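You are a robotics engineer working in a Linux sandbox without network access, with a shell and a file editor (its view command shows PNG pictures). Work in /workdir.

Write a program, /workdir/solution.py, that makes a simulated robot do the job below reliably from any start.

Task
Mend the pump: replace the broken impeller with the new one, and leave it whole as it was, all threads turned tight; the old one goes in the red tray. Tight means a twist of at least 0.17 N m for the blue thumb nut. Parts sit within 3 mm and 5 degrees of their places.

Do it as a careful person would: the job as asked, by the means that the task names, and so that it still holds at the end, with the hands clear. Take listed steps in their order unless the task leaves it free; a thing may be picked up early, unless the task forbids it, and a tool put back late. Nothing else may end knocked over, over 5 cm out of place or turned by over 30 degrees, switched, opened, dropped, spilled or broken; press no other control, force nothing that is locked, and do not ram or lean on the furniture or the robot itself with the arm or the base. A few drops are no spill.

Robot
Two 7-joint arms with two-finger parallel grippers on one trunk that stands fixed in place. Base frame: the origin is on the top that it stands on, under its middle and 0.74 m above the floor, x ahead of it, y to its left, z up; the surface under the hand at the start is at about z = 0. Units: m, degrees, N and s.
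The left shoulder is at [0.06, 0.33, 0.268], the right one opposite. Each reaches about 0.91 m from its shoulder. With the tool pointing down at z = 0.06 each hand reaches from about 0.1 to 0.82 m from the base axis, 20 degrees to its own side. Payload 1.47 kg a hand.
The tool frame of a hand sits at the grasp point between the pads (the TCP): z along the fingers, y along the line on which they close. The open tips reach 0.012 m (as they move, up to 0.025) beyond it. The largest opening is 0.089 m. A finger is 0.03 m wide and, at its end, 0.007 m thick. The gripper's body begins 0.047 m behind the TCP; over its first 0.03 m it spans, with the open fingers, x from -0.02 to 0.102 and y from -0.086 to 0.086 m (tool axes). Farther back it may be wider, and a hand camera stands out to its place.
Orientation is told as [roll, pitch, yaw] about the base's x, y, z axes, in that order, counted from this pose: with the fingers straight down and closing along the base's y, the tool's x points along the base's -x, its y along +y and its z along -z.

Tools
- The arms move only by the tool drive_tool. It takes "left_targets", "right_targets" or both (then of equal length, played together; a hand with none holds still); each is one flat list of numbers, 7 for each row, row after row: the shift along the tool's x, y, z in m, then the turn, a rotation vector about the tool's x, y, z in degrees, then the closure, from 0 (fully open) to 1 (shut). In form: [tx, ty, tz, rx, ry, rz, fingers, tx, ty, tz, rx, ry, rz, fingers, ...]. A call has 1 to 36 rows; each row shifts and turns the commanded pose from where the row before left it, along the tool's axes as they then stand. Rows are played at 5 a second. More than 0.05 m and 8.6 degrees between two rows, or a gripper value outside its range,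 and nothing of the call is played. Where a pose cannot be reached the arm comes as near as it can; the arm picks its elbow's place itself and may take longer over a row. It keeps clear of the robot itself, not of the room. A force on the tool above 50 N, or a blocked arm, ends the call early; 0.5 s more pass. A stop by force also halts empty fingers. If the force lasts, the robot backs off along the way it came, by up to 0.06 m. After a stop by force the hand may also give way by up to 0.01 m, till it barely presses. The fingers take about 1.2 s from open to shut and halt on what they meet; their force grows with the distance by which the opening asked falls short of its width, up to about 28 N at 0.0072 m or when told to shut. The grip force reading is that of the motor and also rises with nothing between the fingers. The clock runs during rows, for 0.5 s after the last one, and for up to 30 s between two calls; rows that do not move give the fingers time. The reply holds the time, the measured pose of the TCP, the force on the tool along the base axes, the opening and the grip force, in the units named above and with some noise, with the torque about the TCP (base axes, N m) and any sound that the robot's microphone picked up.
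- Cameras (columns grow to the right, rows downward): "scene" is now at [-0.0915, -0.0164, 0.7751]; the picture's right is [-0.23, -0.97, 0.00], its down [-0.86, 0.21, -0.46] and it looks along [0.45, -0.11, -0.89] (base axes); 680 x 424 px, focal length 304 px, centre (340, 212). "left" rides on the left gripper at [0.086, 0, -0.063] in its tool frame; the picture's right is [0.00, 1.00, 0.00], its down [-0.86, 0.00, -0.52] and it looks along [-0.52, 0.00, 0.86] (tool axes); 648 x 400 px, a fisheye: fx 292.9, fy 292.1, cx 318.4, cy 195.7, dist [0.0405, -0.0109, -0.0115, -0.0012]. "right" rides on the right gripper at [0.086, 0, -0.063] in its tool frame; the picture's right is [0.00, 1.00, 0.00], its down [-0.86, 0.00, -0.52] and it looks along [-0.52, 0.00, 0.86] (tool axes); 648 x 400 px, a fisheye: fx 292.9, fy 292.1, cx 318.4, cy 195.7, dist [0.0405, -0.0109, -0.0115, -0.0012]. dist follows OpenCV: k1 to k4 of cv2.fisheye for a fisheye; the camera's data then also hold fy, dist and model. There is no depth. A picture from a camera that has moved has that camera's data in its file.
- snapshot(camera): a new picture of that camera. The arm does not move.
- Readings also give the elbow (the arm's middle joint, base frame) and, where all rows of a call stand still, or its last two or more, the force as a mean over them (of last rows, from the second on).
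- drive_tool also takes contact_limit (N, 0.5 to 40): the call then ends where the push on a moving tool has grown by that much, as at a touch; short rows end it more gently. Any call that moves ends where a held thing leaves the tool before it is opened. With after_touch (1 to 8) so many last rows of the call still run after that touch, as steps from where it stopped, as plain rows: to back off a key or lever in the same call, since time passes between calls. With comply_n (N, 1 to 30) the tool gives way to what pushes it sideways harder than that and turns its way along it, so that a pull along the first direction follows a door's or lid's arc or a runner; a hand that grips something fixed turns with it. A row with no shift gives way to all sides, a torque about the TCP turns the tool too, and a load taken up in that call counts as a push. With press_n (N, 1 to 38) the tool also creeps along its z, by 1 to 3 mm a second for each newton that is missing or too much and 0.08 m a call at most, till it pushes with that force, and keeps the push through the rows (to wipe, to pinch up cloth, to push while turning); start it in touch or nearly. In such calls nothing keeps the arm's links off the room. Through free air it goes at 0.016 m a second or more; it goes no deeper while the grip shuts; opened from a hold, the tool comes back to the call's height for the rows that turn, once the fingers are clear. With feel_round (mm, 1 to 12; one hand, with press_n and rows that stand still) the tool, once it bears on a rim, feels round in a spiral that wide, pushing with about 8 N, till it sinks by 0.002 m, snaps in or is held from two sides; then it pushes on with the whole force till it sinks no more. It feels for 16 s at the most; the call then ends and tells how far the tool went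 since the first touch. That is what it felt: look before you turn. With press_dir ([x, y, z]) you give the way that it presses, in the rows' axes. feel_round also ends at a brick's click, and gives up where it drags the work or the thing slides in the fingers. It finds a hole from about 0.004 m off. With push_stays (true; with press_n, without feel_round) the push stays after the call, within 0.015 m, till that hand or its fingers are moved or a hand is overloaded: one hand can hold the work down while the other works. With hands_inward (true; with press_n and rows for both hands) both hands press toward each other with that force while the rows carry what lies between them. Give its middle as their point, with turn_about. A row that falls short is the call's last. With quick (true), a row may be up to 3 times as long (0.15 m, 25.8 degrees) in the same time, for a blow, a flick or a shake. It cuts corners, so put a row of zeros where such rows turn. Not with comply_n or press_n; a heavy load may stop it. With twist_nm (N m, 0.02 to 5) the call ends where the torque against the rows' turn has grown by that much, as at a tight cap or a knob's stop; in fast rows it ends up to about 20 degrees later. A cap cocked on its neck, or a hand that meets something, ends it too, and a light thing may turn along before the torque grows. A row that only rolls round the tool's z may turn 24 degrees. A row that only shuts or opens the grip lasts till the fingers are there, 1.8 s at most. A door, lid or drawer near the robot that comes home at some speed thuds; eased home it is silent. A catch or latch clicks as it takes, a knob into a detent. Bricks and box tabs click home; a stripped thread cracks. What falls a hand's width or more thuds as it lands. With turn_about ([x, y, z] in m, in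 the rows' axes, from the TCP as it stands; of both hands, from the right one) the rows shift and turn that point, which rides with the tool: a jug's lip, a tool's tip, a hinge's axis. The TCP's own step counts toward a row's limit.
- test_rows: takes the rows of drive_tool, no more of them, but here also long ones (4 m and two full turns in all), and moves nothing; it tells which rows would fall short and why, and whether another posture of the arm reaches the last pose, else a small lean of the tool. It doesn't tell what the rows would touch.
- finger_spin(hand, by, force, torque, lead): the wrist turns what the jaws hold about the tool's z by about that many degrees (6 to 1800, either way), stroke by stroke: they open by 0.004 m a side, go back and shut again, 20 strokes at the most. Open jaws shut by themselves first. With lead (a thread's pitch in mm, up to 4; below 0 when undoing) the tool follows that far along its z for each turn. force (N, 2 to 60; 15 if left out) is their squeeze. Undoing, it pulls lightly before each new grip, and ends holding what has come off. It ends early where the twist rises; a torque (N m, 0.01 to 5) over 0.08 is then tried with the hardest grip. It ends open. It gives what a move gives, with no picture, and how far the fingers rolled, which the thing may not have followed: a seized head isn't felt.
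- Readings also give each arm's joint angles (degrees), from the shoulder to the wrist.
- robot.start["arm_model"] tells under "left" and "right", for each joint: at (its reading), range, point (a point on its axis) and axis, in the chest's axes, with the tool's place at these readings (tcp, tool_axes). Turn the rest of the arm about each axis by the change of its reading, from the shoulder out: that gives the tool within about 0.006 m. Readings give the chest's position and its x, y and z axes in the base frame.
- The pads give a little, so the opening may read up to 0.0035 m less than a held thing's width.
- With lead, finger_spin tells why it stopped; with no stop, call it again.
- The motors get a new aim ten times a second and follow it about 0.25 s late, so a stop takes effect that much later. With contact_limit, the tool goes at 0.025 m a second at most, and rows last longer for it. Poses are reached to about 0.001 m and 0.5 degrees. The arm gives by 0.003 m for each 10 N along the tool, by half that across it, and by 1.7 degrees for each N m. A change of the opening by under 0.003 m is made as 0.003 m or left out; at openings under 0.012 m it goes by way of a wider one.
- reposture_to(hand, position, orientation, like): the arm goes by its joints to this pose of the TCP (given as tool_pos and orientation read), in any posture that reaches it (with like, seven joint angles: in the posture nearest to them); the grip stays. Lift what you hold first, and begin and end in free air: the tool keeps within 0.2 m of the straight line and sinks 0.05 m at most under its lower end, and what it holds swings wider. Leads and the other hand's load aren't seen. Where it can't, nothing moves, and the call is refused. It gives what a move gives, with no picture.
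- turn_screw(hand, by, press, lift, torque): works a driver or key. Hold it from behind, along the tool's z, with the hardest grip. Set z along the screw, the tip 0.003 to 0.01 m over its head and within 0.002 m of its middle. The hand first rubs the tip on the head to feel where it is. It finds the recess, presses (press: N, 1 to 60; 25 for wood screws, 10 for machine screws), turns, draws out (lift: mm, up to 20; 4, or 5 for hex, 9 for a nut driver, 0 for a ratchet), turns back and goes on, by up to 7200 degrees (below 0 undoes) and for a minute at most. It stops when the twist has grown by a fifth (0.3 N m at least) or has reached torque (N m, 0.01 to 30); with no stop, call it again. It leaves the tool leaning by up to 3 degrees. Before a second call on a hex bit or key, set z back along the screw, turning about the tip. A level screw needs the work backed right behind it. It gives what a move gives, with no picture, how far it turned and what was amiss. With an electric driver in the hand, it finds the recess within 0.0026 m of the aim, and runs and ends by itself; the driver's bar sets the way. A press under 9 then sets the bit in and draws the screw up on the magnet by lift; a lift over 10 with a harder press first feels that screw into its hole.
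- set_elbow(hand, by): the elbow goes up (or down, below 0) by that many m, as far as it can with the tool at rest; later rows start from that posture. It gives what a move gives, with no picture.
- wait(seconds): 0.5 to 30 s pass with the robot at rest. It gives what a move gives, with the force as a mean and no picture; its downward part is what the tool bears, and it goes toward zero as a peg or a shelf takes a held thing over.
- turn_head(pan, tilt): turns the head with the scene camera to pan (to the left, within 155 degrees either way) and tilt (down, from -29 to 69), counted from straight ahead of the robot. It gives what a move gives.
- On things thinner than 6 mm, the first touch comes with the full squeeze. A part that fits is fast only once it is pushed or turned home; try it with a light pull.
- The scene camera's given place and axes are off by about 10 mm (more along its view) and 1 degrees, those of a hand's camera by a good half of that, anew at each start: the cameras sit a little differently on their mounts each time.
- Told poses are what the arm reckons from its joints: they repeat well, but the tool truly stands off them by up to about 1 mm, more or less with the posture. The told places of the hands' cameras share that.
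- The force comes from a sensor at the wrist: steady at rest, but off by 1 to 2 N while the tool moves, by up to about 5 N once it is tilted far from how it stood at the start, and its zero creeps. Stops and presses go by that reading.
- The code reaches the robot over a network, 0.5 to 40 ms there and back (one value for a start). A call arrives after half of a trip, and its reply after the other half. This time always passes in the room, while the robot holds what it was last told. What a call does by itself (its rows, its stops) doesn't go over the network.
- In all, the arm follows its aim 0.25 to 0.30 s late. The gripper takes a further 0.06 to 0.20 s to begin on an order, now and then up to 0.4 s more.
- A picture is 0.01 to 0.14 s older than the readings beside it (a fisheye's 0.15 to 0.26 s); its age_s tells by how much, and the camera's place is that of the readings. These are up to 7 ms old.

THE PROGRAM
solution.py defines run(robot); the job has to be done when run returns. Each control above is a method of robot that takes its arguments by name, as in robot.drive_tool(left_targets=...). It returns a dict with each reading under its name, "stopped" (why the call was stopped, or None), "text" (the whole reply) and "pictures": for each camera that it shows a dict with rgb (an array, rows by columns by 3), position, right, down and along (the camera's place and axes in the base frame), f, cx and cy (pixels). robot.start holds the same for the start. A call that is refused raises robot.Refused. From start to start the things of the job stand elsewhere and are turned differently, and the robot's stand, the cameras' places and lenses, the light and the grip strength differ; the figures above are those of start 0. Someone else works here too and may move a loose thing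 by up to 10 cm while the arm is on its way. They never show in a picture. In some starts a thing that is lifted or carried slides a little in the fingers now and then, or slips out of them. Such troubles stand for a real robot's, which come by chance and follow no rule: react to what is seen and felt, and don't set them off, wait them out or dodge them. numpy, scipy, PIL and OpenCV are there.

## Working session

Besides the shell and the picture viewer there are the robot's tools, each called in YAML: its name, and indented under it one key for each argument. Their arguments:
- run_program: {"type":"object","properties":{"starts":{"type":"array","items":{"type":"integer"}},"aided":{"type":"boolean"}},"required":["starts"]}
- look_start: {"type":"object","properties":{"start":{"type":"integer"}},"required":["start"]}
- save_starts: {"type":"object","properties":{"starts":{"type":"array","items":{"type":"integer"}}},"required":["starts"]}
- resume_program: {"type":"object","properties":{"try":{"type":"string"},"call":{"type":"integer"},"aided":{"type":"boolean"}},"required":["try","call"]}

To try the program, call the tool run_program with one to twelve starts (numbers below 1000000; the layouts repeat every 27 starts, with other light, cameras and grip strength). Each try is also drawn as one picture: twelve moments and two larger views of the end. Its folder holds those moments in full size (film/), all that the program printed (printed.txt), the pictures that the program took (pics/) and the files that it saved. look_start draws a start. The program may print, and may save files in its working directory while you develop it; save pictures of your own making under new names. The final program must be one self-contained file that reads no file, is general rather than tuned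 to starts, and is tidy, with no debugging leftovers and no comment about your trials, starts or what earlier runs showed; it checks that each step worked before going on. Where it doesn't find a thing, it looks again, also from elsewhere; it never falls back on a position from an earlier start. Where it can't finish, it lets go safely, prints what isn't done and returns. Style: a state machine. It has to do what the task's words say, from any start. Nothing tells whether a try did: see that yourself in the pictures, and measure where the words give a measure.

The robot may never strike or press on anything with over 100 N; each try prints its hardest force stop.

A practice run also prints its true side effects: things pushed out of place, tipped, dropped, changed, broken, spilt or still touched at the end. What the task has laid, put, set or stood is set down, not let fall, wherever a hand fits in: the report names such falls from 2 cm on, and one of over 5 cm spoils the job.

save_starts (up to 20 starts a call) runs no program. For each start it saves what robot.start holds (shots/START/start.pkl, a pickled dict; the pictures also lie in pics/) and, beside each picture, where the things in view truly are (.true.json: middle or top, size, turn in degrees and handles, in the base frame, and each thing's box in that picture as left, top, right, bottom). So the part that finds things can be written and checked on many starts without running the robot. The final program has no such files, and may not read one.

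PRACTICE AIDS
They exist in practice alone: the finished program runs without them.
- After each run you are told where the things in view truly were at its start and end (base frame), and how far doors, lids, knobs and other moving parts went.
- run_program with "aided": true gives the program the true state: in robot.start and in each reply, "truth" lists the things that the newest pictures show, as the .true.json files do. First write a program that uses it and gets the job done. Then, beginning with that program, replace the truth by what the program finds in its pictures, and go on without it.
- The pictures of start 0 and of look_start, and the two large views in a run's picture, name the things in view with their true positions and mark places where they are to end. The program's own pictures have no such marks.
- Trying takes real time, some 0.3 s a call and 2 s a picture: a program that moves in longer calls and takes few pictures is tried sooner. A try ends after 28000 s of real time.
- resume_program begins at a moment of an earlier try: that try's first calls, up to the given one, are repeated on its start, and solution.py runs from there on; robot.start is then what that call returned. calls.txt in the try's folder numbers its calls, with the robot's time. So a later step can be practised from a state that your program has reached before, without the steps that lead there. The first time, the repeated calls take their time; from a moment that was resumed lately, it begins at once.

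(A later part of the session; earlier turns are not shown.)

```bash
cd /workdir && cat src/30_vision.py src/35_scene.py src/38_bench.py
```

```text
# ---------------------------------------------------------------- pictures

def chroma(rgb):
    """Greenness and warmth, which hardly change with the brightness."""
    red, green, blue = np.moveaxis(np.log(rgb + 6), -1, 0)
    return np.stack([green - (red + blue) / 2, (red - blue) / 2], axis=-1)


class Camera:
    """What all pictures of the hand camera share: its lens, its mounting and the table's colour."""

    def __init__(self, picture, tool):
        axes = np.array([picture[key] for key in ("right", "down", "along")]).T
        self.mount = inverse(tool) @ frame(picture["position"], Rotation.from_matrix(axes).as_matrix())
        self.focal = np.array([picture["f"], picture["fy"]])
        self.centre = np.array([picture["cx"], picture["cy"]])
        self.lens = [*picture["dist"][::-1], 1.0]
        self.table = np.zeros(2)

    def learn_table(self, views):
        """Colours are told apart by how they differ from the table's, which cancels the light's cast."""
        points = np.mgrid[0.05:0.4:0.01, -0.45:0.2:0.01, 0:1].reshape(3, -1).T
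        tones = np.vstack([view.sample(view.chroma, points[view.sees(points)]) for view in views])
        self.table = np.median(tones[tones[:, 0] > np.percentile(tones[:, 0], 30)], axis=0)


class View:
    """A picture of the hand camera and the pose of the tool that it was taken from."""

    def __init__(self, camera, picture, tool, gap):
        self.camera, self.tool, self.fingers = camera, tool, placed(fingers(gap), tool)
        self.rgb = cv2.GaussianBlur(np.asarray(picture["rgb"], np.float32), (0, 0), 0.7)
        self.chroma = chroma(cv2.GaussianBlur(self.rgb, (0, 0), 0.9))
        self.masks = {}

    @property
    def pose(self):
        return self.tool @ self.camera.mount

    @property
    def eye(self):
        return self.pose[:3, 3]

    def project(self, points):
        q = put(inverse(self.pose), points)
        aside = np.linalg.norm(q[..., :2], axis=-1, keepdims=True) + 1e-12
        angle = np.minimum(np.arctan2(aside, q[..., 2:]), 1.4)
        bent = angle * np.polyval(self.camera.lens, angle ** 2)
        return self.camera.centre + self.camera.focal * q[..., :2] / aside * bent

    def rays(self, pixels):
        flat = (np.asarray(pixels, float) - self.camera.centre) / self.camera.focal
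        angle = bent = np.linalg.norm(flat, axis=-1, keepdims=True) + 1e-12
        for _ in range(5):
            angle = bent / np.polyval(self.camera.lens, angle ** 2)
        return np.concatenate([flat / bent * np.sin(angle), np.cos(angle)], axis=-1) @ self.pose[:3, :3].T

    def on_level(self, pixels, z):
        rays = self.rays(pixels)
        return self.eye + rays * (z - self.eye[2]) / np.minimum(rays[..., 2:], -0.05)

    def pixel_size(self, point):
        return float(np.linalg.norm(point - self.eye) / self.camera.focal[0])

    def inside(self, pixels):
        in_frame = np.all((pixels > 3) & (pixels < np.array(self.rgb.shape[1::-1]) - 4), axis=-1)
        return in_frame & (np.linalg.norm((pixels - self.camera.centre) / self.camera.focal, axis=-1) < 1.06)

    def sees(self, points, screens=()):
        hidden = nearest([*screens, *self.fingers], self.eye, points - self.eye) < 1
        return self.inside(self.project(points)) & ~hidden

    def sample(self, image, points):
        pixels = self.project(points)
        columns, rows = (np.round(pixels) * self.inside(pixels)[..., None]).astype(int).T
        return image[rows, columns]

    def mask(self, colour):
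        if not self.masks:
            green, warm = np.moveaxis(self.chroma - self.camera.table, -1, 0)
            light = self.rgb.mean(axis=2)
            table = (green > -0.045) & (green < 0.07) & (np.abs(warm) < 0.07) & (light > 45)
            usual = np.median(light[table]) if table.any() else 120
            tests = {"table": table, "blue": (warm < -0.12) & (green < -0.05), "red": (green < -0.27) & (warm > 0.12),
                     "brown": (green > -0.22) & (warm > 0.15),
                     "pale": (green < -0.055) & (green > -0.2) & (np.abs(warm) < 0.11) & (light > 0.4 * usual)}
            lit = self.inside(np.indices(light.shape[::-1]).T)
            for name, test in tests.items():
                self.masks[name] = cv2.morphologyEx((test & lit).astype(np.uint8), cv2.MORPH_OPEN, np.ones((3, 3))) > 0
        return self.masks[colour]

    def blobs(self, colour, screens=()):
        """The patches of a colour, as arrays of pixels; what lies on the screens is left out."""
        mask = self.mask(colour).copy()
        if screens and len(rows):
            known = np.isfinite(nearest(screens, self.eye, self.rays(np.stack([columns, rows], axis=1))))
            mask[rows[known], columns[known]] = False
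            mask = ndimage.binary_opening(mask, np.ones((4, 4)))
        labels, _ = ndimage.label(mask)
        patches = [np.argwhere(labels[window] == label)[:, ::-1] + (window[1].start, window[0].start)
                   for label, window in enumerate(ndimage.find_objects(labels), 1)]
        return [patch for patch in patches if len(patch) >= 20]

    def overlap(self, solids, colour, trim=(), screens=()):
        """How well the solids' outline and the patch of their colour cover each other (0 to 1)."""
        outline = self.project(surface(solids, 0.02))
        low, high = outline.min(axis=0), outline.max(axis=0)
        spans = np.linspace(low - 0.2 * (high - low), high + 0.2 * (high - low), 32).T
        pixels = np.stack(np.meshgrid(*spans), axis=-1).reshape(-1, 2)
        pixels = pixels[self.inside(pixels)]
        own, trimmed, other = (nearest(group, self.eye, self.rays(pixels))
                               for group in (solids, trim, [*screens, *self.fingers]))
        open_to_view = np.isinf(other) | (own < other)
        expected = (own < trimmed) & open_to_view
        coloured = self.mask(colour)[tuple(np.round(pixels).astype(int).T[::-1])] & open_to_view
        return np.sum(expected & coloured) / max(np.sum(expected | coloured), 120)

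    def slopes(self, points):
        """Pixels moved per metre along each axis."""
        return (self.project(points[:, None] + 1e-5 * np.eye(3)) - self.project(points)[:, None]) / 1e-5

    def match_edges(self, solids, screens, span):
        """Looks across each visible edge of the solids for one in the picture, up to `span` pixels away.

        Gives the points on the edges, how a move of each shows across its edge, the offsets
        found in pixels, and how clear each edge is (0 to 1).
        """
        step = 3 * self.pixel_size(solids[0].pose[:3, 3])
        points, tangents = map(np.vstack, zip(*(solid.edges(self.eye, step) for solid in solids)))
        seen = self.sees(points, [*solids, *screens])
        points, tangents = points[seen], tangents[seen]
        if len(points) == 0:
            return points, points, np.zeros(0), np.zeros(0)
        slopes = self.slopes(points)
        along = np.einsum("nk,nki->ni", tangents, slopes)
        along /= np.linalg.norm(along, axis=1, keepdims=True) + 1e-9
        across = along[:, ::-1] * (1, -1)
        offsets = np.arange(-span - 1, span + 1.1, 0.5)
        grid = self.project(points)[:, None] + offsets[:, None] * across[:, None]
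        profile = sum(cv2.remap(self.rgb, (grid + side * along[:, None]).astype(np.float32), None, cv2.INTER_CUBIC)
                      for side in (-1.2, 0, 1.2)) / 3
        rise = np.linalg.norm(profile[:, 2:] - profile[:, :-2], axis=2)
        before, middle, after, offsets = rise[:, :-2], rise[:, 1:-1], rise[:, 2:], offsets[2:-2]
        merit = np.sqrt(middle) * (middle >= before) * (middle > after) * np.exp(-(offsets / span) ** 2)
        best = np.arange(len(points)), merit.argmax(axis=1)
        bend = np.minimum(before[best] - 2 * middle[best] + after[best], -1e-6)
        found = offsets[best[1]] + 0.25 * np.clip((before[best] - after[best]) / bend, -1, 1)
        clear = (merit[best] > 0) * np.clip((middle[best] - 2) / 6, 0, 1)
        return points, np.einsum("nki,ni->nk", slopes, across), found, clear

    def match_knobs(self, solids, screens, span):
        """The same for the middles of knobs and of the blue patches nearest to them."""
        points = np.array([solid.pose[:3, 3] for solid in solids])
        middles = np.array([patch.mean(axis=0) for patch in self.blobs("blue")] + [(-999, -999)])
        offsets = middles - self.project(points)[:, None]
        offsets = offsets[np.arange(len(points)), np.linalg.norm(offsets, axis=2).argmin(axis=1)]
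        clear = self.sees(points, screens) * (np.linalg.norm(offsets, axis=1) < span) * span ** 2 / 8
        return points.repeat(2, 0), self.slopes(points).swapaxes(1, 2).reshape(-1, 3), offsets.ravel(), clear.repeat(2)


def twist(values):
    return frame(values[:3], rotation(values[3:]))


def twist_slopes(about, points, slopes):
    """Pixels per metre of shift and per degree of turn in the frame `about`."""
    slopes = slopes @ about[:3, :3]
    return np.hstack([slopes, np.radians(np.cross(put(inverse(about), points), slopes))])


def fit(shape, pose, views, leeway, about=None, screens=(), spans=(6, 4, 3, 2, 2),
        mount_leeway=(0,) * 6, match=View.match_edges):
    """Moves a shape until it lies on what the pictures show.

    `leeway` is how far it may be expected to shift and turn in the frame `about` (its own by
    default); with `mount_leeway` the camera's mounting is corrected along with it.
    Gives the pose and the share of the shape's edges that were found.
    """
    about = pose if about is None else about
    scale, camera = np.array([*leeway, *mount_leeway], float), views[0].camera
    moved, hits = np.zeros(12), []
    for span in spans:
        normal, pull, hits = np.eye(12), -moved, []
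        for view in views:
            points, slopes, offsets, clear = match(view, placed(shape, pose), screens, span)
            rows = np.hstack([twist_slopes(about, points, slopes), -twist_slopes(view.pose, points, slopes)]) * scale
            weights = clear / (1 + (offsets / (0.3 * span)) ** 2) / (0.5 * span) ** 2
            normal, pull = normal + rows.T @ (rows * weights[:, None]), pull + rows.T @ (weights * offsets)
            hits.extend(clear * (np.abs(offsets) < 1))
        step = np.linalg.solve(normal, pull)
        moved += step
        pose = about @ twist((step * scale)[:6]) @ inverse(about) @ pose
        camera.mount = camera.mount @ twist((step * scale)[6:])
    return pose, sum(hits) / max(len(hits), 20)


# ---------------------------------------------------------------- the things on the table

CELL, CORNER, CELLS = 0.005, np.array([-0.15, -0.7]), (160, 230)
GRID = CORNER + CELL * (np.moveaxis(np.indices(CELLS), 0, -1) + 0.5)
TALLEST = 0.29
PITCHES = (0, 8, -8, 16, -16, 24, -24)


def cells(points):
    return tuple(np.clip((np.asarray(points)[..., :2] - CORNER) // CELL, 0, np.array(CELLS) - 1).astype(int).T)


def distances(point):
    return np.linalg.norm(GRID - point[:2], axis=-1)


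def widened(heights, margin):
    size = 2 * round(margin / CELL) + 1
    return cv2.dilate(heights, cv2.getStructuringElement(cv2.MORPH_ELLIPSE, (size, size)))


def tops(solids):
    """A map of how high the solids stand."""
    heights = np.zeros(CELLS)
    for solid in solids:
        points = solid.surface(0.004)
        np.maximum.at(heights, cells(points), points[:, 2])
    return heights


def carve(heights, views):
    """Lowers a map of how high anything can stand: where the table is seen, nothing is in the line of sight."""
    heights = heights.copy()
    for view in views:
        bare = ndimage.binary_erosion(view.mask("table"))
        for z in (0, 0.015, 0.03, 0.05, 0.08, 0.11, 0.14, 0.17, 0.2, 0.23, 0.26):
            doubtful = heights > z
            points = np.insert(GRID[doubtful], 2, z, axis=1)
            if z < view.eye[2] - 0.05:
                heights[doubtful] = np.where(view.sample(bare, points), z, heights[doubtful])
    return np.minimum(heights, ndimage.median_filter(heights, 3))


class Relief:
    """A height map that tells what room the hand has."""

    MARGINS = (0, 0.005, 0.01, 0.015, 0.02, 0.03)

    def __init__(self, heights):
        self.layers = {margin: widened(heights, margin) for margin in self.MARGINS}

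    def rise_needed(self, points, margin):
        return float(np.max(self.layers[margin][cells(points)] - points[:, 2]))

    def room(self, points):
        """The widest sideways margin that the points keep; below zero where they touch."""
        return max([margin for margin in self.MARGINS if self.rise_needed(points, margin) < 0], default=-1)


class Part:
    """A loose thing: what it looks like, how it is held, and where it was last seen."""

    def __init__(self, name, shape, colour, *, width=0.0, tips=0.0, trim=(), period=0, tumbles=()):
        self.name, self.shape, self.trim, self.colour = name, shape, list(trim), colour
        self.width, self.tips = width, tips  # across the grip; height of the finger tips above its underside
        self.period = period  # degrees after which it looks the same again; 0 for a round part
        self.tumbles = tumbles  # tilts other than upright at which it can come to rest
        self.points = surface(shape + self.trim)
        self.height, self.radius = self.points[:, 2].max(), np.linalg.norm(self.points[:, :2], axis=1).max()
        self.middle = frame(self.height / 2 * UP)
        self.pose, self.place, self.seat, self.last_seen = None, "astray", None, None

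    @property
    def solids(self):
        return [] if self.pose is None else placed(self.shape + self.trim, self.pose)

    def resting(self, point, yaw, tipped, level):
        """Its pose where it lies on a level surface, with its middle over the point."""
        pose = frame(point) @ spin(yaw) @ frame(axes=rotation([0, tipped, 0])) @ inverse(self.middle)
        return raised(pose, level - put(pose, self.points)[:, 2].min()) if tipped else at_height(pose, level)

    def rest_poses(self, point, level):
        upright = [(yaw, 0) for yaw in range(0, self.period or 1, 15)]
        tipped = [(yaw, angle) for angle in self.tumbles for yaw in range(0, 360 if angle < 180 else 1, 30)]
        return [self.resting(point, yaw, angle, level) for yaw, angle in upright + tipped]

    def grips(self):
        """Tool poses that close across it, upright or pitched about the line on which they close."""
        centre = put(self.pose, (self.tips + 0.008) * UP)
        lowest = self.pose[2, 3] + self.tips
        headings = bearing(self.pose[:, 0]) + np.arange(0, 360, 90 if self.period == 90 else 15)
        grips = []
        for heading, pitch in itertools.product(headings, PITCHES):
            tool = tool_pose(centre, heading, pitch * unit(heading + 90))
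            uphill = 0.007 * np.clip(4 * tool[2, 0], -1, 1)  # so that the part sits near the pads' lower corner
            corner = put(tool, (uphill - 0.015 * np.sign(tool[2, 0]), 0, finger_reach(self.width)))
            grips.append(tool @ frame((uphill, 0, (lowest - corner[2]) / tool[2, 2])))
        return grips

    def likeness(self, pose, views, screens):
        """How well its outline covers patches of its colour, in the pictures that show its place."""
        middle = (pose @ self.middle)[None, :3, 3]
        overlaps = [view.overlap(placed(self.shape, pose), self.colour, placed(self.trim, pose), screens)
                    for view in views if view.sees(middle, screens)[0]]
        return sum(overlaps) / max(len(overlaps), 1)

    def refine(self, pose, views, leeway, screens, about=None, spans=(6, 4, 3, 2, 2)):
        """Fits it to the pictures; gives the pose and how well edges and colour bear that out."""
        about = frame((pose @ self.middle)[:3, 3]) if about is None else about
        pose, support = fit(self.shape + self.trim, pose, views, leeway, about, screens, spans)
        return pose, math.sqrt(support * self.likeness(pose, views, screens))


def find_pump(views):
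    """Three blue knobs, at the height of the nuts and as far apart as the studs."""
    studs = np.array([stud[:3, 3] for stud in STUDS])
    best, best_score = None, 0.5
    for view in views:
        knobs = [view.on_level(patch.mean(axis=0), PLATE_HEIGHT + BOSS_TOP + 0.01) for patch in view.blobs("blue")]
        for first, second in itertools.permutations(knobs, 2):
            for stud in studs[1:]:
                if abs(np.linalg.norm(second - first) - np.linalg.norm(stud - studs[0])) < 0.012:
                    turn = spin(bearing(second - first) - bearing(stud - studs[0]))
                    pose = at_height(frame(first - put(turn, studs[0])) @ turn, PLATE_HEIGHT)
                    misses = [min(np.linalg.norm((knob - point)[:2]) for knob in knobs) for point in put(pose, studs)]
                    points = put(pose, studs + (BOSS_TOP + 0.01) * UP)
                    echoes = [other.sample(ndimage.binary_dilation(other.mask("blue"), iterations=8), points).mean()
                              for other in views if other is not view] if sum(misses) < 0.015 else [-9]
                    score = sum(echoes) - sum(misses) * 20
                    if score > best_score:
                        best, best_score = pose, score
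    return best



LEVELS = (0.0,)
ON_TABLE = (0.005, 0.005, 0.0005, 0, 0, 10)


class Bench:
    """All that is known about the table."""

    def __init__(self):
        self.nuts = [Part("nut", KNOB, "blue", width=0.0245, tips=0.0015, trim=COLLAR) for _ in STUDS]
        self.housing = Part("housing", HOUSING, "pale", width=0.0336, tips=0.035, period=360)
        self.old = Part("old impeller", ROTOR, "brown", width=0.016, tips=0.0158)
        self.new = Part("new impeller", ROTOR + VANES, "pale", width=0.042, tips=0.005, period=90)
        self.tray = Part("tray", TRAY, "red", period=180)
        self.parts = [*self.nuts, self.housing, self.old, self.new, self.tray]
        self.pump, self.clutter = None, np.full(CELLS, TALLEST)

    def place_pump(self, pose):
        self.pump = self.new.seat = self.old.seat = self.housing.seat = pose
        for nut, stud in zip(self.nuts, STUDS):
            nut.seat = pose @ raised(stud, BOSS_TOP)
        for part in (*self.nuts, self.housing, self.old):
            part.pose, part.place = part.seat, "seat"

    def solids(self, without=None):
        fixed = [] if self.pump is None else placed(PLATE + SEAL + PINS + STAND, self.pump)
        parts = [part for part in self.parts if part is not without and part.place != "hand"]
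        return fixed + [solid for part in parts for solid in part.solids]

    def heights(self, without=None):
        return np.maximum(self.clutter, tops(self.solids(without)))

    def relief(self, without=None):
        """The arm keeps clear of the robot by itself, so only the feet of that count here."""
        own = (np.min([distances(post) for post in POSTS], axis=0) < 0.12) | (GRID[..., 0] < 0)
        return Relief(np.maximum(np.minimum(self.clutter, np.where(own, 0.02, TALLEST)), tops(self.solids(without))))

    def parking(self, part, near):
        """Bare spots on the table that leave room round the part, the nearest first."""
        heights = self.heights(part)
        room = np.minimum(CELL * ndimage.distance_transform_edt(heights < 0.005) - part.radius,
                          CELL * ndimage.distance_transform_edt(heights < 0.045) - 0.045)
        awkward = sum(np.maximum(berth - distances(post), 0) for post, berth in zip(POSTS, (0.25, 0.21, 0.26)))
        cost = np.where(room > 0.012, distances(near) + 3 * awkward + 3 * np.maximum(0.035 - room, 0), np.inf)
        for _ in range(5):
            if np.isfinite(cost).any():
                spot = np.append(GRID[np.unravel_index(cost.argmin(), CELLS)], 0)
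                cost[distances(spot) < 0.06] = np.inf
                yield spot

    def account_for(self, solids):
        """What is known by its shape no longer counts as clutter."""
        self.clutter[widened(tops(solids), 0.02) > 0] = 0

    def candidates(self, part, views):
        """Where patches of the part's colour and size would lie, on the table or on something known."""
        known = widened(tops(self.solids(part)), 0.005)
        alike = [solid for other in self.parts if other is not part and other.colour == part.colour
                 for solid in other.solids]
        found = []
        for view in views:
            for patch, level in itertools.product(view.blobs(part.colour, alike), LEVELS):
                point = view.on_level(patch.mean(axis=0), level + part.height / 2)
                size = math.sqrt(len(patch)) * view.pixel_size(point) / (2 * part.radius)
                fresh = all(np.linalg.norm(point - other) > 0.15 * part.radius for other, _ in found)
                if 0.35 < size < 1.2 and fresh and self.clutter[cells(point)] < 0.12 and level <= known[cells(point)] + 0.002:
                    found.append((point, level))
        return found

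    def locate(self, part, views):
        """The part's likeliest pose in the pictures, and how well they bear it out."""
        screens, leads = self.solids(part), []
        for point, level in self.candidates(part, views):
            nearby = sorted((view for view in views if view.sees(point[None], screens)[0]),
                            key=lambda view: view.pixel_size(point))[:3]
            leads.append((part.likeness(part.resting(point, 0, 0, level), nearby, screens), point, level, nearby))
        fits = [(None, 0.0)]
        for likeness, point, level, nearby in sorted(leads, key=lambda lead: -lead[0])[:3]:
            if likeness > 0.3 and fits[-1][1] < 0.8:
                guesses = sorted(part.rest_poses(point, level), key=lambda pose: -part.likeness(pose, nearby, screens))
                fits += [part.refine(guess, nearby, ON_TABLE, screens, spans=(9, 6, 4, 2, 2)) for guess in guesses[:4]]
                fits.sort(key=lambda fitted: fitted[1])
        return fits[-1]
```

```bash
cd /workdir && cat src/40_hand.py src/50_mechanic.py
```

```text
# ---------------------------------------------------------------- the arm

POSTURE = [60, -10, 0, 135, 0, 55]
WIDEST = 0.089
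SQUEEZE = 0.008  # by how much the opening asked falls short of a part's width, for the full grip


class Trouble(Exception):
    """A step has not worked out."""


def outward(point):
    return bearing(point - SHOULDER)


def wrist_angle(tool):
    """The last joint's angle: zero where the camera points away from the shoulder."""
    return wrap(outward(tool[:3, 3]) - heading_of(tool))


def folding(tool):
    """By how much the wrist comes nearer to the shoulder than the elbow easily bends."""
    ahead = np.cross(tool[:3, 2], unit(outward(tool[:3, 3]) + 90))
    wrist = tool[:3, 3] - 0.247 * tool[:3, 2] - 0.076 * ahead
    return max(0.15 - np.linalg.norm(wrist - SHOULDER - 0.268 * UP), 0)


def upright_tool(point, wrist):
    return tool_pose(point, outward(point) - wrist)


def leg(start, end, step=0.045, turn=8.0, roll=None):
    """Poses along a straight line, rolling the way that keeps the wrist within its range."""
    if roll is None:
        roll = wrap(outward(end[:3, 3]) - outward(start[:3, 3])) + wrist_angle(start) - wrist_angle(end)
    shift, lean = end[:3, 3] - start[:3, 3], lean_of(end) - lean_of(start)
    count = math.ceil(max(np.linalg.norm(shift) / step, (abs(roll) + np.linalg.norm(lean)) / turn, 1) - 1e-6)
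    return [tool_pose(start[:3, 3] + share * shift, heading_of(start) + share * roll, lean_of(start) + share * lean)
            for share in np.arange(1, count + 1) / count]


def course(start, end):
    """Like a leg, but bent round the arms' bases and the mast."""
    poses = leg(start, end, step=0.03)
    for post in map(frame, POSTS):
        berth = min(0.19, apart(start, post), apart(end, post))
        for pose in poses:
            pose[:2, 3] = post[:2, 3] + (pose - post)[:2, 3] * max(1, berth / apart(pose, post))
    return [start, *poses]


def difference(start, end):
    """The step from one pose to another, in millimetres and degrees."""
    step = inverse(start) @ end
    return np.array([*step[:3, 3] * 1000, *rotation_vector(step)])


def on_line(poses, pose):
    """The pose that lies nearest to the given one on a path of like steps."""
    near = min(poses, key=lambda other: np.linalg.norm(difference(other, pose)))
    step = difference(poses[-2], poses[-1])
    rest = step * (difference(near, pose) @ step) / (step @ step + 1e-9)
    return near @ frame(rest[:3] / 1000, rotation(rest[3:]))


class Hand:
    """One arm, with the pose and the opening that it was last told."""

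    def __init__(self, robot, side):
        self.robot, self.side, self.reply = robot, side, robot.start
        self.aim, self.opening = self.pose, WIDEST

    def read(self, name):
        return self.reply[f"{self.side}_{name}"]

    @property
    def pose(self):
        axes = Rotation.from_euler("xyz", self.read("orientation"), degrees=True).as_matrix()
        return tool_pose(self.read("tool_pos"), 180, rotation_vector(axes))

    @property
    def gap(self):
        return self.read("finger_gap")

    def rows(self, poses, openings):
        numbers = []
        for before, pose, opening in zip([self.aim] + poses, poses, openings):
            step = inverse(before) @ pose
            numbers += [*step[:3, 3], *rotation_vector(step), np.clip(1 - opening / WIDEST, 0, 1)]
        return {f"{self.side}_targets": [round(float(number), 7) for number in numbers]}

    def play(self, poses, opening=None, **limit):
        """Drives through the poses; tells whether the force or twist given as a limit ended that early."""
        openings = np.broadcast_to(self.opening if opening is None else opening, len(poses))
        for first in range(0, len(poses), 36):
            batch, start = slice(first, first + 36), self.aim
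            self.reply = self.robot.drive_tool(**self.rows(poses[batch], openings[batch]), **limit)
            self.aim, self.opening = poses[batch][-1], float(openings[batch][-1])
            stopped = self.reply["stopped"]
            if stopped and "as far along as the tool got" in stopped:
                self.aim = on_line([start, *poses[batch]], self.pose)
            elif stopped or np.linalg.norm(difference(self.aim, self.pose)) > 8:
                self.aim, stopped = self.pose, stopped or "the arm falls short of its aim"
            if stopped and limit and "asked" in stopped:
                return True
            if stopped:
                raise Trouble(stopped)
        return False

    def path(self, goals, **pace):
        poses = [self.aim]
        for goal in goals:
            poses += leg(poses[-1], goal, **pace)
        return poses[1:]

    def move(self, *goals, opening=None):
        self.play(self.path(goals), opening)

    def touch(self, goal, force=5.0, step=0.002):
        """Moves slowly toward the goal; tells whether something was met on the way."""
        return self.play(self.path([goal], step=step), contact_limit=force)

    def settle(self, goal):
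        """Works off the small error that friction in the joints leaves."""
        self.move(goal)
        for _ in range(4):
            miss = (self.pose - goal)[:3, 3]
            if np.linalg.norm(miss * (1, 1, 0.4)) > 0.0003:
                self.aim = frame(0.6 * miss) @ goal
                self.move(goal)

    def set_fingers(self, opening):
        self.play([self.aim], opening)

    def rest(self):
        self.reply = self.robot.wait(seconds=0.5)

    def reaches(self, *goals):
        poses = self.path(goals, step=0.15, turn=45)
        text = self.robot.test_rows(**self.rows(poses, [self.opening] * len(poses)))["text"]
        return "every row is in reach" in text

    def call(self, name, **arguments):
        """One of the robot's own controls that moves this hand."""
        self.reply = getattr(self.robot, name)(hand=self.side, **arguments)
        self.aim = self.pose

    def reposture(self, goal):
        angles = Rotation.from_matrix(goal[:3, :3] @ tool_pose((0, 0, 0), 180)[:3, :3].T).as_euler("xyz", degrees=True)
        self.call("reposture_to", position=goal[:3, 3].tolist(), orientation=angles.tolist(),
                  like=[*POSTURE, wrist_angle(goal)])


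# ---------------------------------------------------------------- looking, fetching and setting down

CLEARANCE = 0.015
HOVER = 0.05
SURE = 0.6
LOOKOUTS = [tool_pose((0.36, -0.38, 0.36), 0), tool_pose((0.36, -0.14, 0.36), 0), tool_pose((0.30, 0.06, 0.36), 40)]
CALIBRATION = [(-120, 0.04, 0.2), (-60, -0.05, 0.17), (0, 0.05, 0.2), (0, -0.05, 0.17),
               (60, 0.05, 0.17), (120, -0.04, 0.2), (120, 0.04, 0.17)]  # wrist angle, sideways, height
IN_HAND = (0.0004, 0.0006, 0.004, 0.3, 3, 2)
NUDGES = [(0, 0), (0.0007, 0), (-0.0007, 0), (0, 0.0007), (0, -0.0007), (0.0014, 0), (-0.0014, 0)]


def strain(tool):
    """How awkward a pose is for the arm."""
    wrist = abs(wrist_angle(tool))
    return (wrist / 120) ** 4 + np.linalg.norm(lean_of(tool)) / 4 + 120 * folding(tool) if wrist < 152 else math.inf


class Mechanic:
    """What the right hand can do with the things on the bench."""

    def __init__(self, robot, bench):
        self.robot, self.bench, self.hand = robot, bench, Hand(robot, "right")
        self.camera = Camera(robot.start["pictures"]["right"], self.hand.pose)
        self.load, self.hold = None, None  # the part in the fingers, and its pose in the tool's frame

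    # -------- moving

    def outline(self, opening):
        return hand_points(round(1000 * opening))

    def route(self, goal, relief):
        """Straight up, across at no more height than is needed, and straight down."""
        points = self.outline(self.hand.opening)
        if self.load:
            points = np.vstack([points, put(self.hold, self.load.points)])
        poses = course(self.hand.aim, goal)
        needed = ndimage.maximum_filter([pose[2, 3] + max(relief.rise_needed(put(pose, points), 0.02) + CLEARANCE, 0)
                                         for pose in poses], 3)
        heights = np.minimum(np.maximum.accumulate(needed), np.maximum.accumulate(needed[::-1])[::-1])
        return [at_height(pose, z) for pose, z in zip(poses, heights)]

    def travel(self, goal):
        across = self.route(goal, self.bench.relief())
        self.hand.move(across[0], *across, across[-1], goal)

    def choose(self, options, opening, without=None, extra_cost=lambda tool: 0):
        """The best of some tool poses: with room round it, easy on the wrist, and in reach."""
        relief, ranked = self.bench.relief(without), []
        for tool in options:
            room = relief.room(put(tool, self.outline(opening)))
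            roll = abs(wrist_angle(tool) - wrist_angle(self.hand.aim))
            cost = strain(tool) + extra_cost(tool) + roll / 180 + 0.02 / (max(room, 0) + 0.005)
            if room >= 0 and cost < math.inf:
                ranked.append((cost, tool))
        for _, tool in sorted(ranked, key=lambda option: option[0]):
            across = self.route(tool, relief)
            if self.hand.reaches(*across[:-1:3], across[-1], tool):
                return tool
        return None

    # -------- looking

    def look(self):
        self.hand.rest()
        picture = self.robot.snapshot(camera="right")["pictures"]["right"]
        view = View(self.camera, picture, self.hand.pose, self.hand.gap)
        if self.bench.pump is not None:
            self.bench.clutter = carve(self.bench.clutter, [view])
        return view

    def look_at(self, point, heights, unlike=None):
        """A picture from above the point, if there is a way to take one; `unlike` is a heading to keep away from."""
        headings = range(0, 360, 15)
        if unlike is not None:
            headings = [heading for heading in headings if 55 < abs(wrap(heading - unlike)) < 125]
        for height in heights:
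            tools = [tool_pose(point + height * UP - back * unit(heading), heading)
                     for heading in headings for back in (0, -0.04)]
            tool = self.choose(tools, self.hand.opening, extra_cost=lambda tool: 20 * apart(tool, frame(point)))
            if tool is not None:
                self.travel(tool)
                return [self.look()]
        return []

    def look_round(self):
        views = []
        for lookout in LOOKOUTS:
            self.travel(lookout)
            views.append(self.look())
        return views

    def measure_pump(self, guess, views):
        """Pictures from all round the pump give its pose and the camera's true mounting together."""
        centre, away = at_height(guess, 0)[:3, 3], outward(guess[:3, 3])
        self.travel(tool_pose(centre + 0.34 * UP, away))
        views = [*views, self.look()]
        for wrist, sideways, height in CALIBRATION:
            tool = tool_pose(centre + sideways * unit(away - wrist + 90) + height * UP, away - wrist)
            if self.hand.reaches(tool):
                self.hand.move(tool)
                views.append(self.look())
        knobs = [solid for stud in STUDS for solid in placed(KNOB, raised(stud, BOSS_TOP))]
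        leeway, mount = (0.02, 0.02, 0, 0, 0, 8), (0.006, 0.006, 0.006, 0.8, 0.8, 0.8)
        pose, _ = fit(knobs[::2], guess, views, leeway, spans=(45, 30, 15, 8), mount_leeway=mount, match=View.match_knobs)
        pose, support = fit(PLATE + HOUSING + knobs, pose, views, leeway, mount_leeway=mount)
        if support < SURE:
            raise Trouble("the pump does not look as it should")
        return pose, views

    def recognise(self, part, views):
        """Whether the part is where it is thought to be; if so, its pose is made exact."""
        pose, score = part.refine(part.pose, views, ON_TABLE, self.bench.solids(part), spans=(8, 5, 3, 2, 2))
        if score > SURE:
            part.pose = pose
        return score > SURE

    def spot(self, part, views):
        """Whether the pictures show the part anywhere; if so, that is its pose."""
        pose, score = self.bench.locate(part, views)
        if score > SURE:
            part.pose, part.place = pose, "table"
        return score > SURE

    def search(self, part):
        """Looks for a part where it was last seen, and then all over the table."""
        last_seen = self.bench.pump if part.pose is None else part.pose
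        part.pose, part.place, views = None, "astray", []
        centre = at_height(last_seen, 0)[:3, 3]
        for point in [centre, centre] + [centre + 0.12 * unit(angle) for angle in range(0, 360, 90)]:
            views += self.look_at(point, (0.22, 0.3), heading_of(views[-1].tool) if len(views) == 1 else None)
            if len(views) > 1 and self.spot(part, views):
                return
        if not self.spot(part, views + self.look_round()):
            raise Trouble(f"the {part.name} is not to be found")

    # -------- fetching

    def grasp(self, part):
        self.hand.set_fingers(part.width - SQUEEZE)
        if not -0.004 < self.hand.gap - part.width < 0.003:
            self.hand.set_fingers(part.width + 0.016)
            raise Trouble(f"the fingers have not closed on the {part.name}")

    def take(self, part):
        """Counts a grasped part as the load; the jaws have drawn it to their middle."""
        self.load, self.hold, part.place = part, inverse(self.hand.pose) @ part.pose, "hand"
        self.hold[1, 3] -= put(self.hold, (part.tips + 0.008) * UP)[1]

    def grip_for(self, part, opening):
        def strain_at_seat(tool):
            return strain(part.seat @ inverse(part.pose) @ tool) if part.period == 360 else 0

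        grip = self.choose(part.grips(), opening, part, strain_at_seat)
        if grip is None:
            raise Trouble(f"there is no room to take hold of the {part.name}")
        return inverse(part.pose) @ grip

    def approach(self, part, opening):
        """Brings the open fingers round a loose part, looking on the way; tells whether it is still there."""
        grip = self.grip_for(part, opening)
        top = at_height(part.pose, (part.pose @ grip)[2, 3])[:3, 3]
        views = self.look_at(top, (HOVER, 0.1, 0.16), unlike=heading_of(part.pose @ grip))
        if views and not self.recognise(part, views):
            return False
        self.travel(raised(part.pose @ grip, HOVER))
        if not self.recognise(part, views + [self.look()]):
            return False
        measured = part.pose
        self.hand.move(raised(measured @ grip, HOVER))
        if self.hand.touch(measured @ grip, step=0.005) and self.hand.aim[2, 3] > (measured @ grip)[2, 3] + 0.002:
            return False
        self.hand.settle(at_height(measured @ grip, self.hand.aim[2, 3]))
        there = self.recognise(part, [self.look()]) and apart(part.pose, measured) < 0.0025
        part.pose = measured
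        return there

    def pick_up(self, part):
        opening = part.width + 0.016
        self.hand.set_fingers(opening)
        if part.place == "seat":
            grip = part.pose @ self.grip_for(part, opening)
            self.travel(raised(grip, 0.03))
            if self.hand.touch(grip, step=0.005) and self.hand.aim[2, 3] > grip[2, 3] + 0.002:
                raise Trouble(f"something is in the way of the {part.name}")
            self.hand.settle(at_height(grip, self.hand.aim[2, 3]))
        elif part.pose is None or not self.approach(part, opening):
            self.search(part)
            if not self.approach(part, opening):
                raise Trouble(f"the {part.name} is not where it was seen")
        self.grasp(part)
        self.take(part)

    def draw_off(self, height):
        """Lifts the load straight off its pins."""
        if self.hand.touch(raised(self.hand.aim, height), force=12, step=0.005):
            raise Trouble(f"the {self.load.name} does not come off")

    def check_hold(self):
        """Measures how the load now sits in the fingers."""
        view, part = self.look(), self.load
        pose = view.tool @ self.hold
        about = tool_pose(put(pose, (part.tips + 0.008) * UP), heading_of(view.tool))
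        fits = [part.refine(raised(pose, -slid), [view], IN_HAND, self.bench.solids(), about, (5, 3, 2, 2))
                for slid in (0, 0.003, 0.006, 0.009)]
        pose, score = max(fits, key=lambda fitted: fitted[1])
        if score < 0.5:
            raise Trouble(f"the {part.name} does not sit well in the fingers")
        self.hold = inverse(view.tool) @ pose

    # -------- setting down

    def release(self, place):
        part = self.load
        part.pose, part.place, self.load = self.hand.pose @ self.hold, place, None
        self.hand.set_fingers(part.width + 0.016)
        self.hand.move(raised(self.hand.aim, 0.035))

    def landings(self, spots, level, pitches=(0,)):
        """Tool poses at which the load stands on the level, over one of the spots."""
        part, poses = self.load, []
        for spot, yaw, pitch in itertools.product(spots, range(0, 360, 15), pitches):
            pose = part.resting(spot, yaw, 0, level)
            pivot = frame((pose @ part.middle)[:3, 3])
            pose = pivot @ frame(axes=rotation(pitch * (pose @ inverse(self.hold))[:3, 1])) @ inverse(pivot) @ pose
            poses.append(raised(pose, level - put(pose, part.points)[:, 2].min()) @ inverse(self.hold))
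        return poses

    def lower(self, tool, place):
        """Lowers the load from above the pose until it bears on something, and lets go."""
        self.hand.move(raised(tool, 0.014))
        met = self.hand.touch(raised(tool, -0.006), force=3.5)
        if not met or self.hand.aim[2, 3] > tool[2, 3] + 0.012:
            raise Trouble(f"the {self.load.name} finds no footing")
        self.hold = inverse(self.hand.pose) @ at_height(self.hand.pose @ self.hold, (tool @ self.hold)[2, 3])
        self.release(place)

    def park(self):
        part = self.load
        for spot in self.bench.parking(part, self.hand.aim[:3, 3]):
            tool = self.choose(self.landings([spot], 0), part.width + 0.016)
            if tool is not None:
                self.travel(raised(tool, 0.014))
                return self.lower(tool, "table")
        raise Trouble(f"there is no room to set the {part.name} down")

    def lay_in_tray(self):
        tray = self.bench.tray
        spots = put(tray.pose, [(0, 0, 0), (0.025, 0, 0), (-0.025, 0, 0)])
        tool = self.choose(self.landings(spots, TRAY_FLOOR, PITCHES), self.load.width + 0.016,
                           extra_cost=lambda tool: 20 * apart(tool @ self.hold, tray.pose))
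        if tool is None:
            raise Trouble("the tray is out of reach")
        self.travel(raised(tool, 0.04))
        if not self.recognise(tray, [self.look()]):
            tray.place = "astray"
            raise Trouble("the tray is not where it was seen")
        self.lower(tool, "tray")

    def insert(self, entry, rest=0.0):
        """Lowers the load over the pins, which it meets `entry` above its seat, to `rest` above it."""
        part = self.load
        tool = self.choose([part.seat @ spin(yaw) @ inverse(self.hold) for yaw in range(0, 360, part.period or 15)],
                           part.width + 0.012)
        if tool is None:
            raise Trouble(f"the {part.name} cannot be brought to its seat")
        seat = tool @ self.hold
        self.travel(raised(tool, entry + CLEARANCE))
        for ahead, aside in NUDGES:
            self.check_hold()
            tool = frame(tool[:3, :2] @ (ahead, aside)) @ seat @ inverse(self.hold)
            self.hand.settle(raised(tool, entry + 0.003))
            self.hand.touch(raised(tool, rest - 0.002))
            if (self.hand.pose @ self.hold)[2, 3] - seat[2, 3] < rest + 0.002:
                return
            self.hand.move(raised(tool, entry + 0.008))
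        raise Trouble(f"the {part.name} does not go onto its seat")
```

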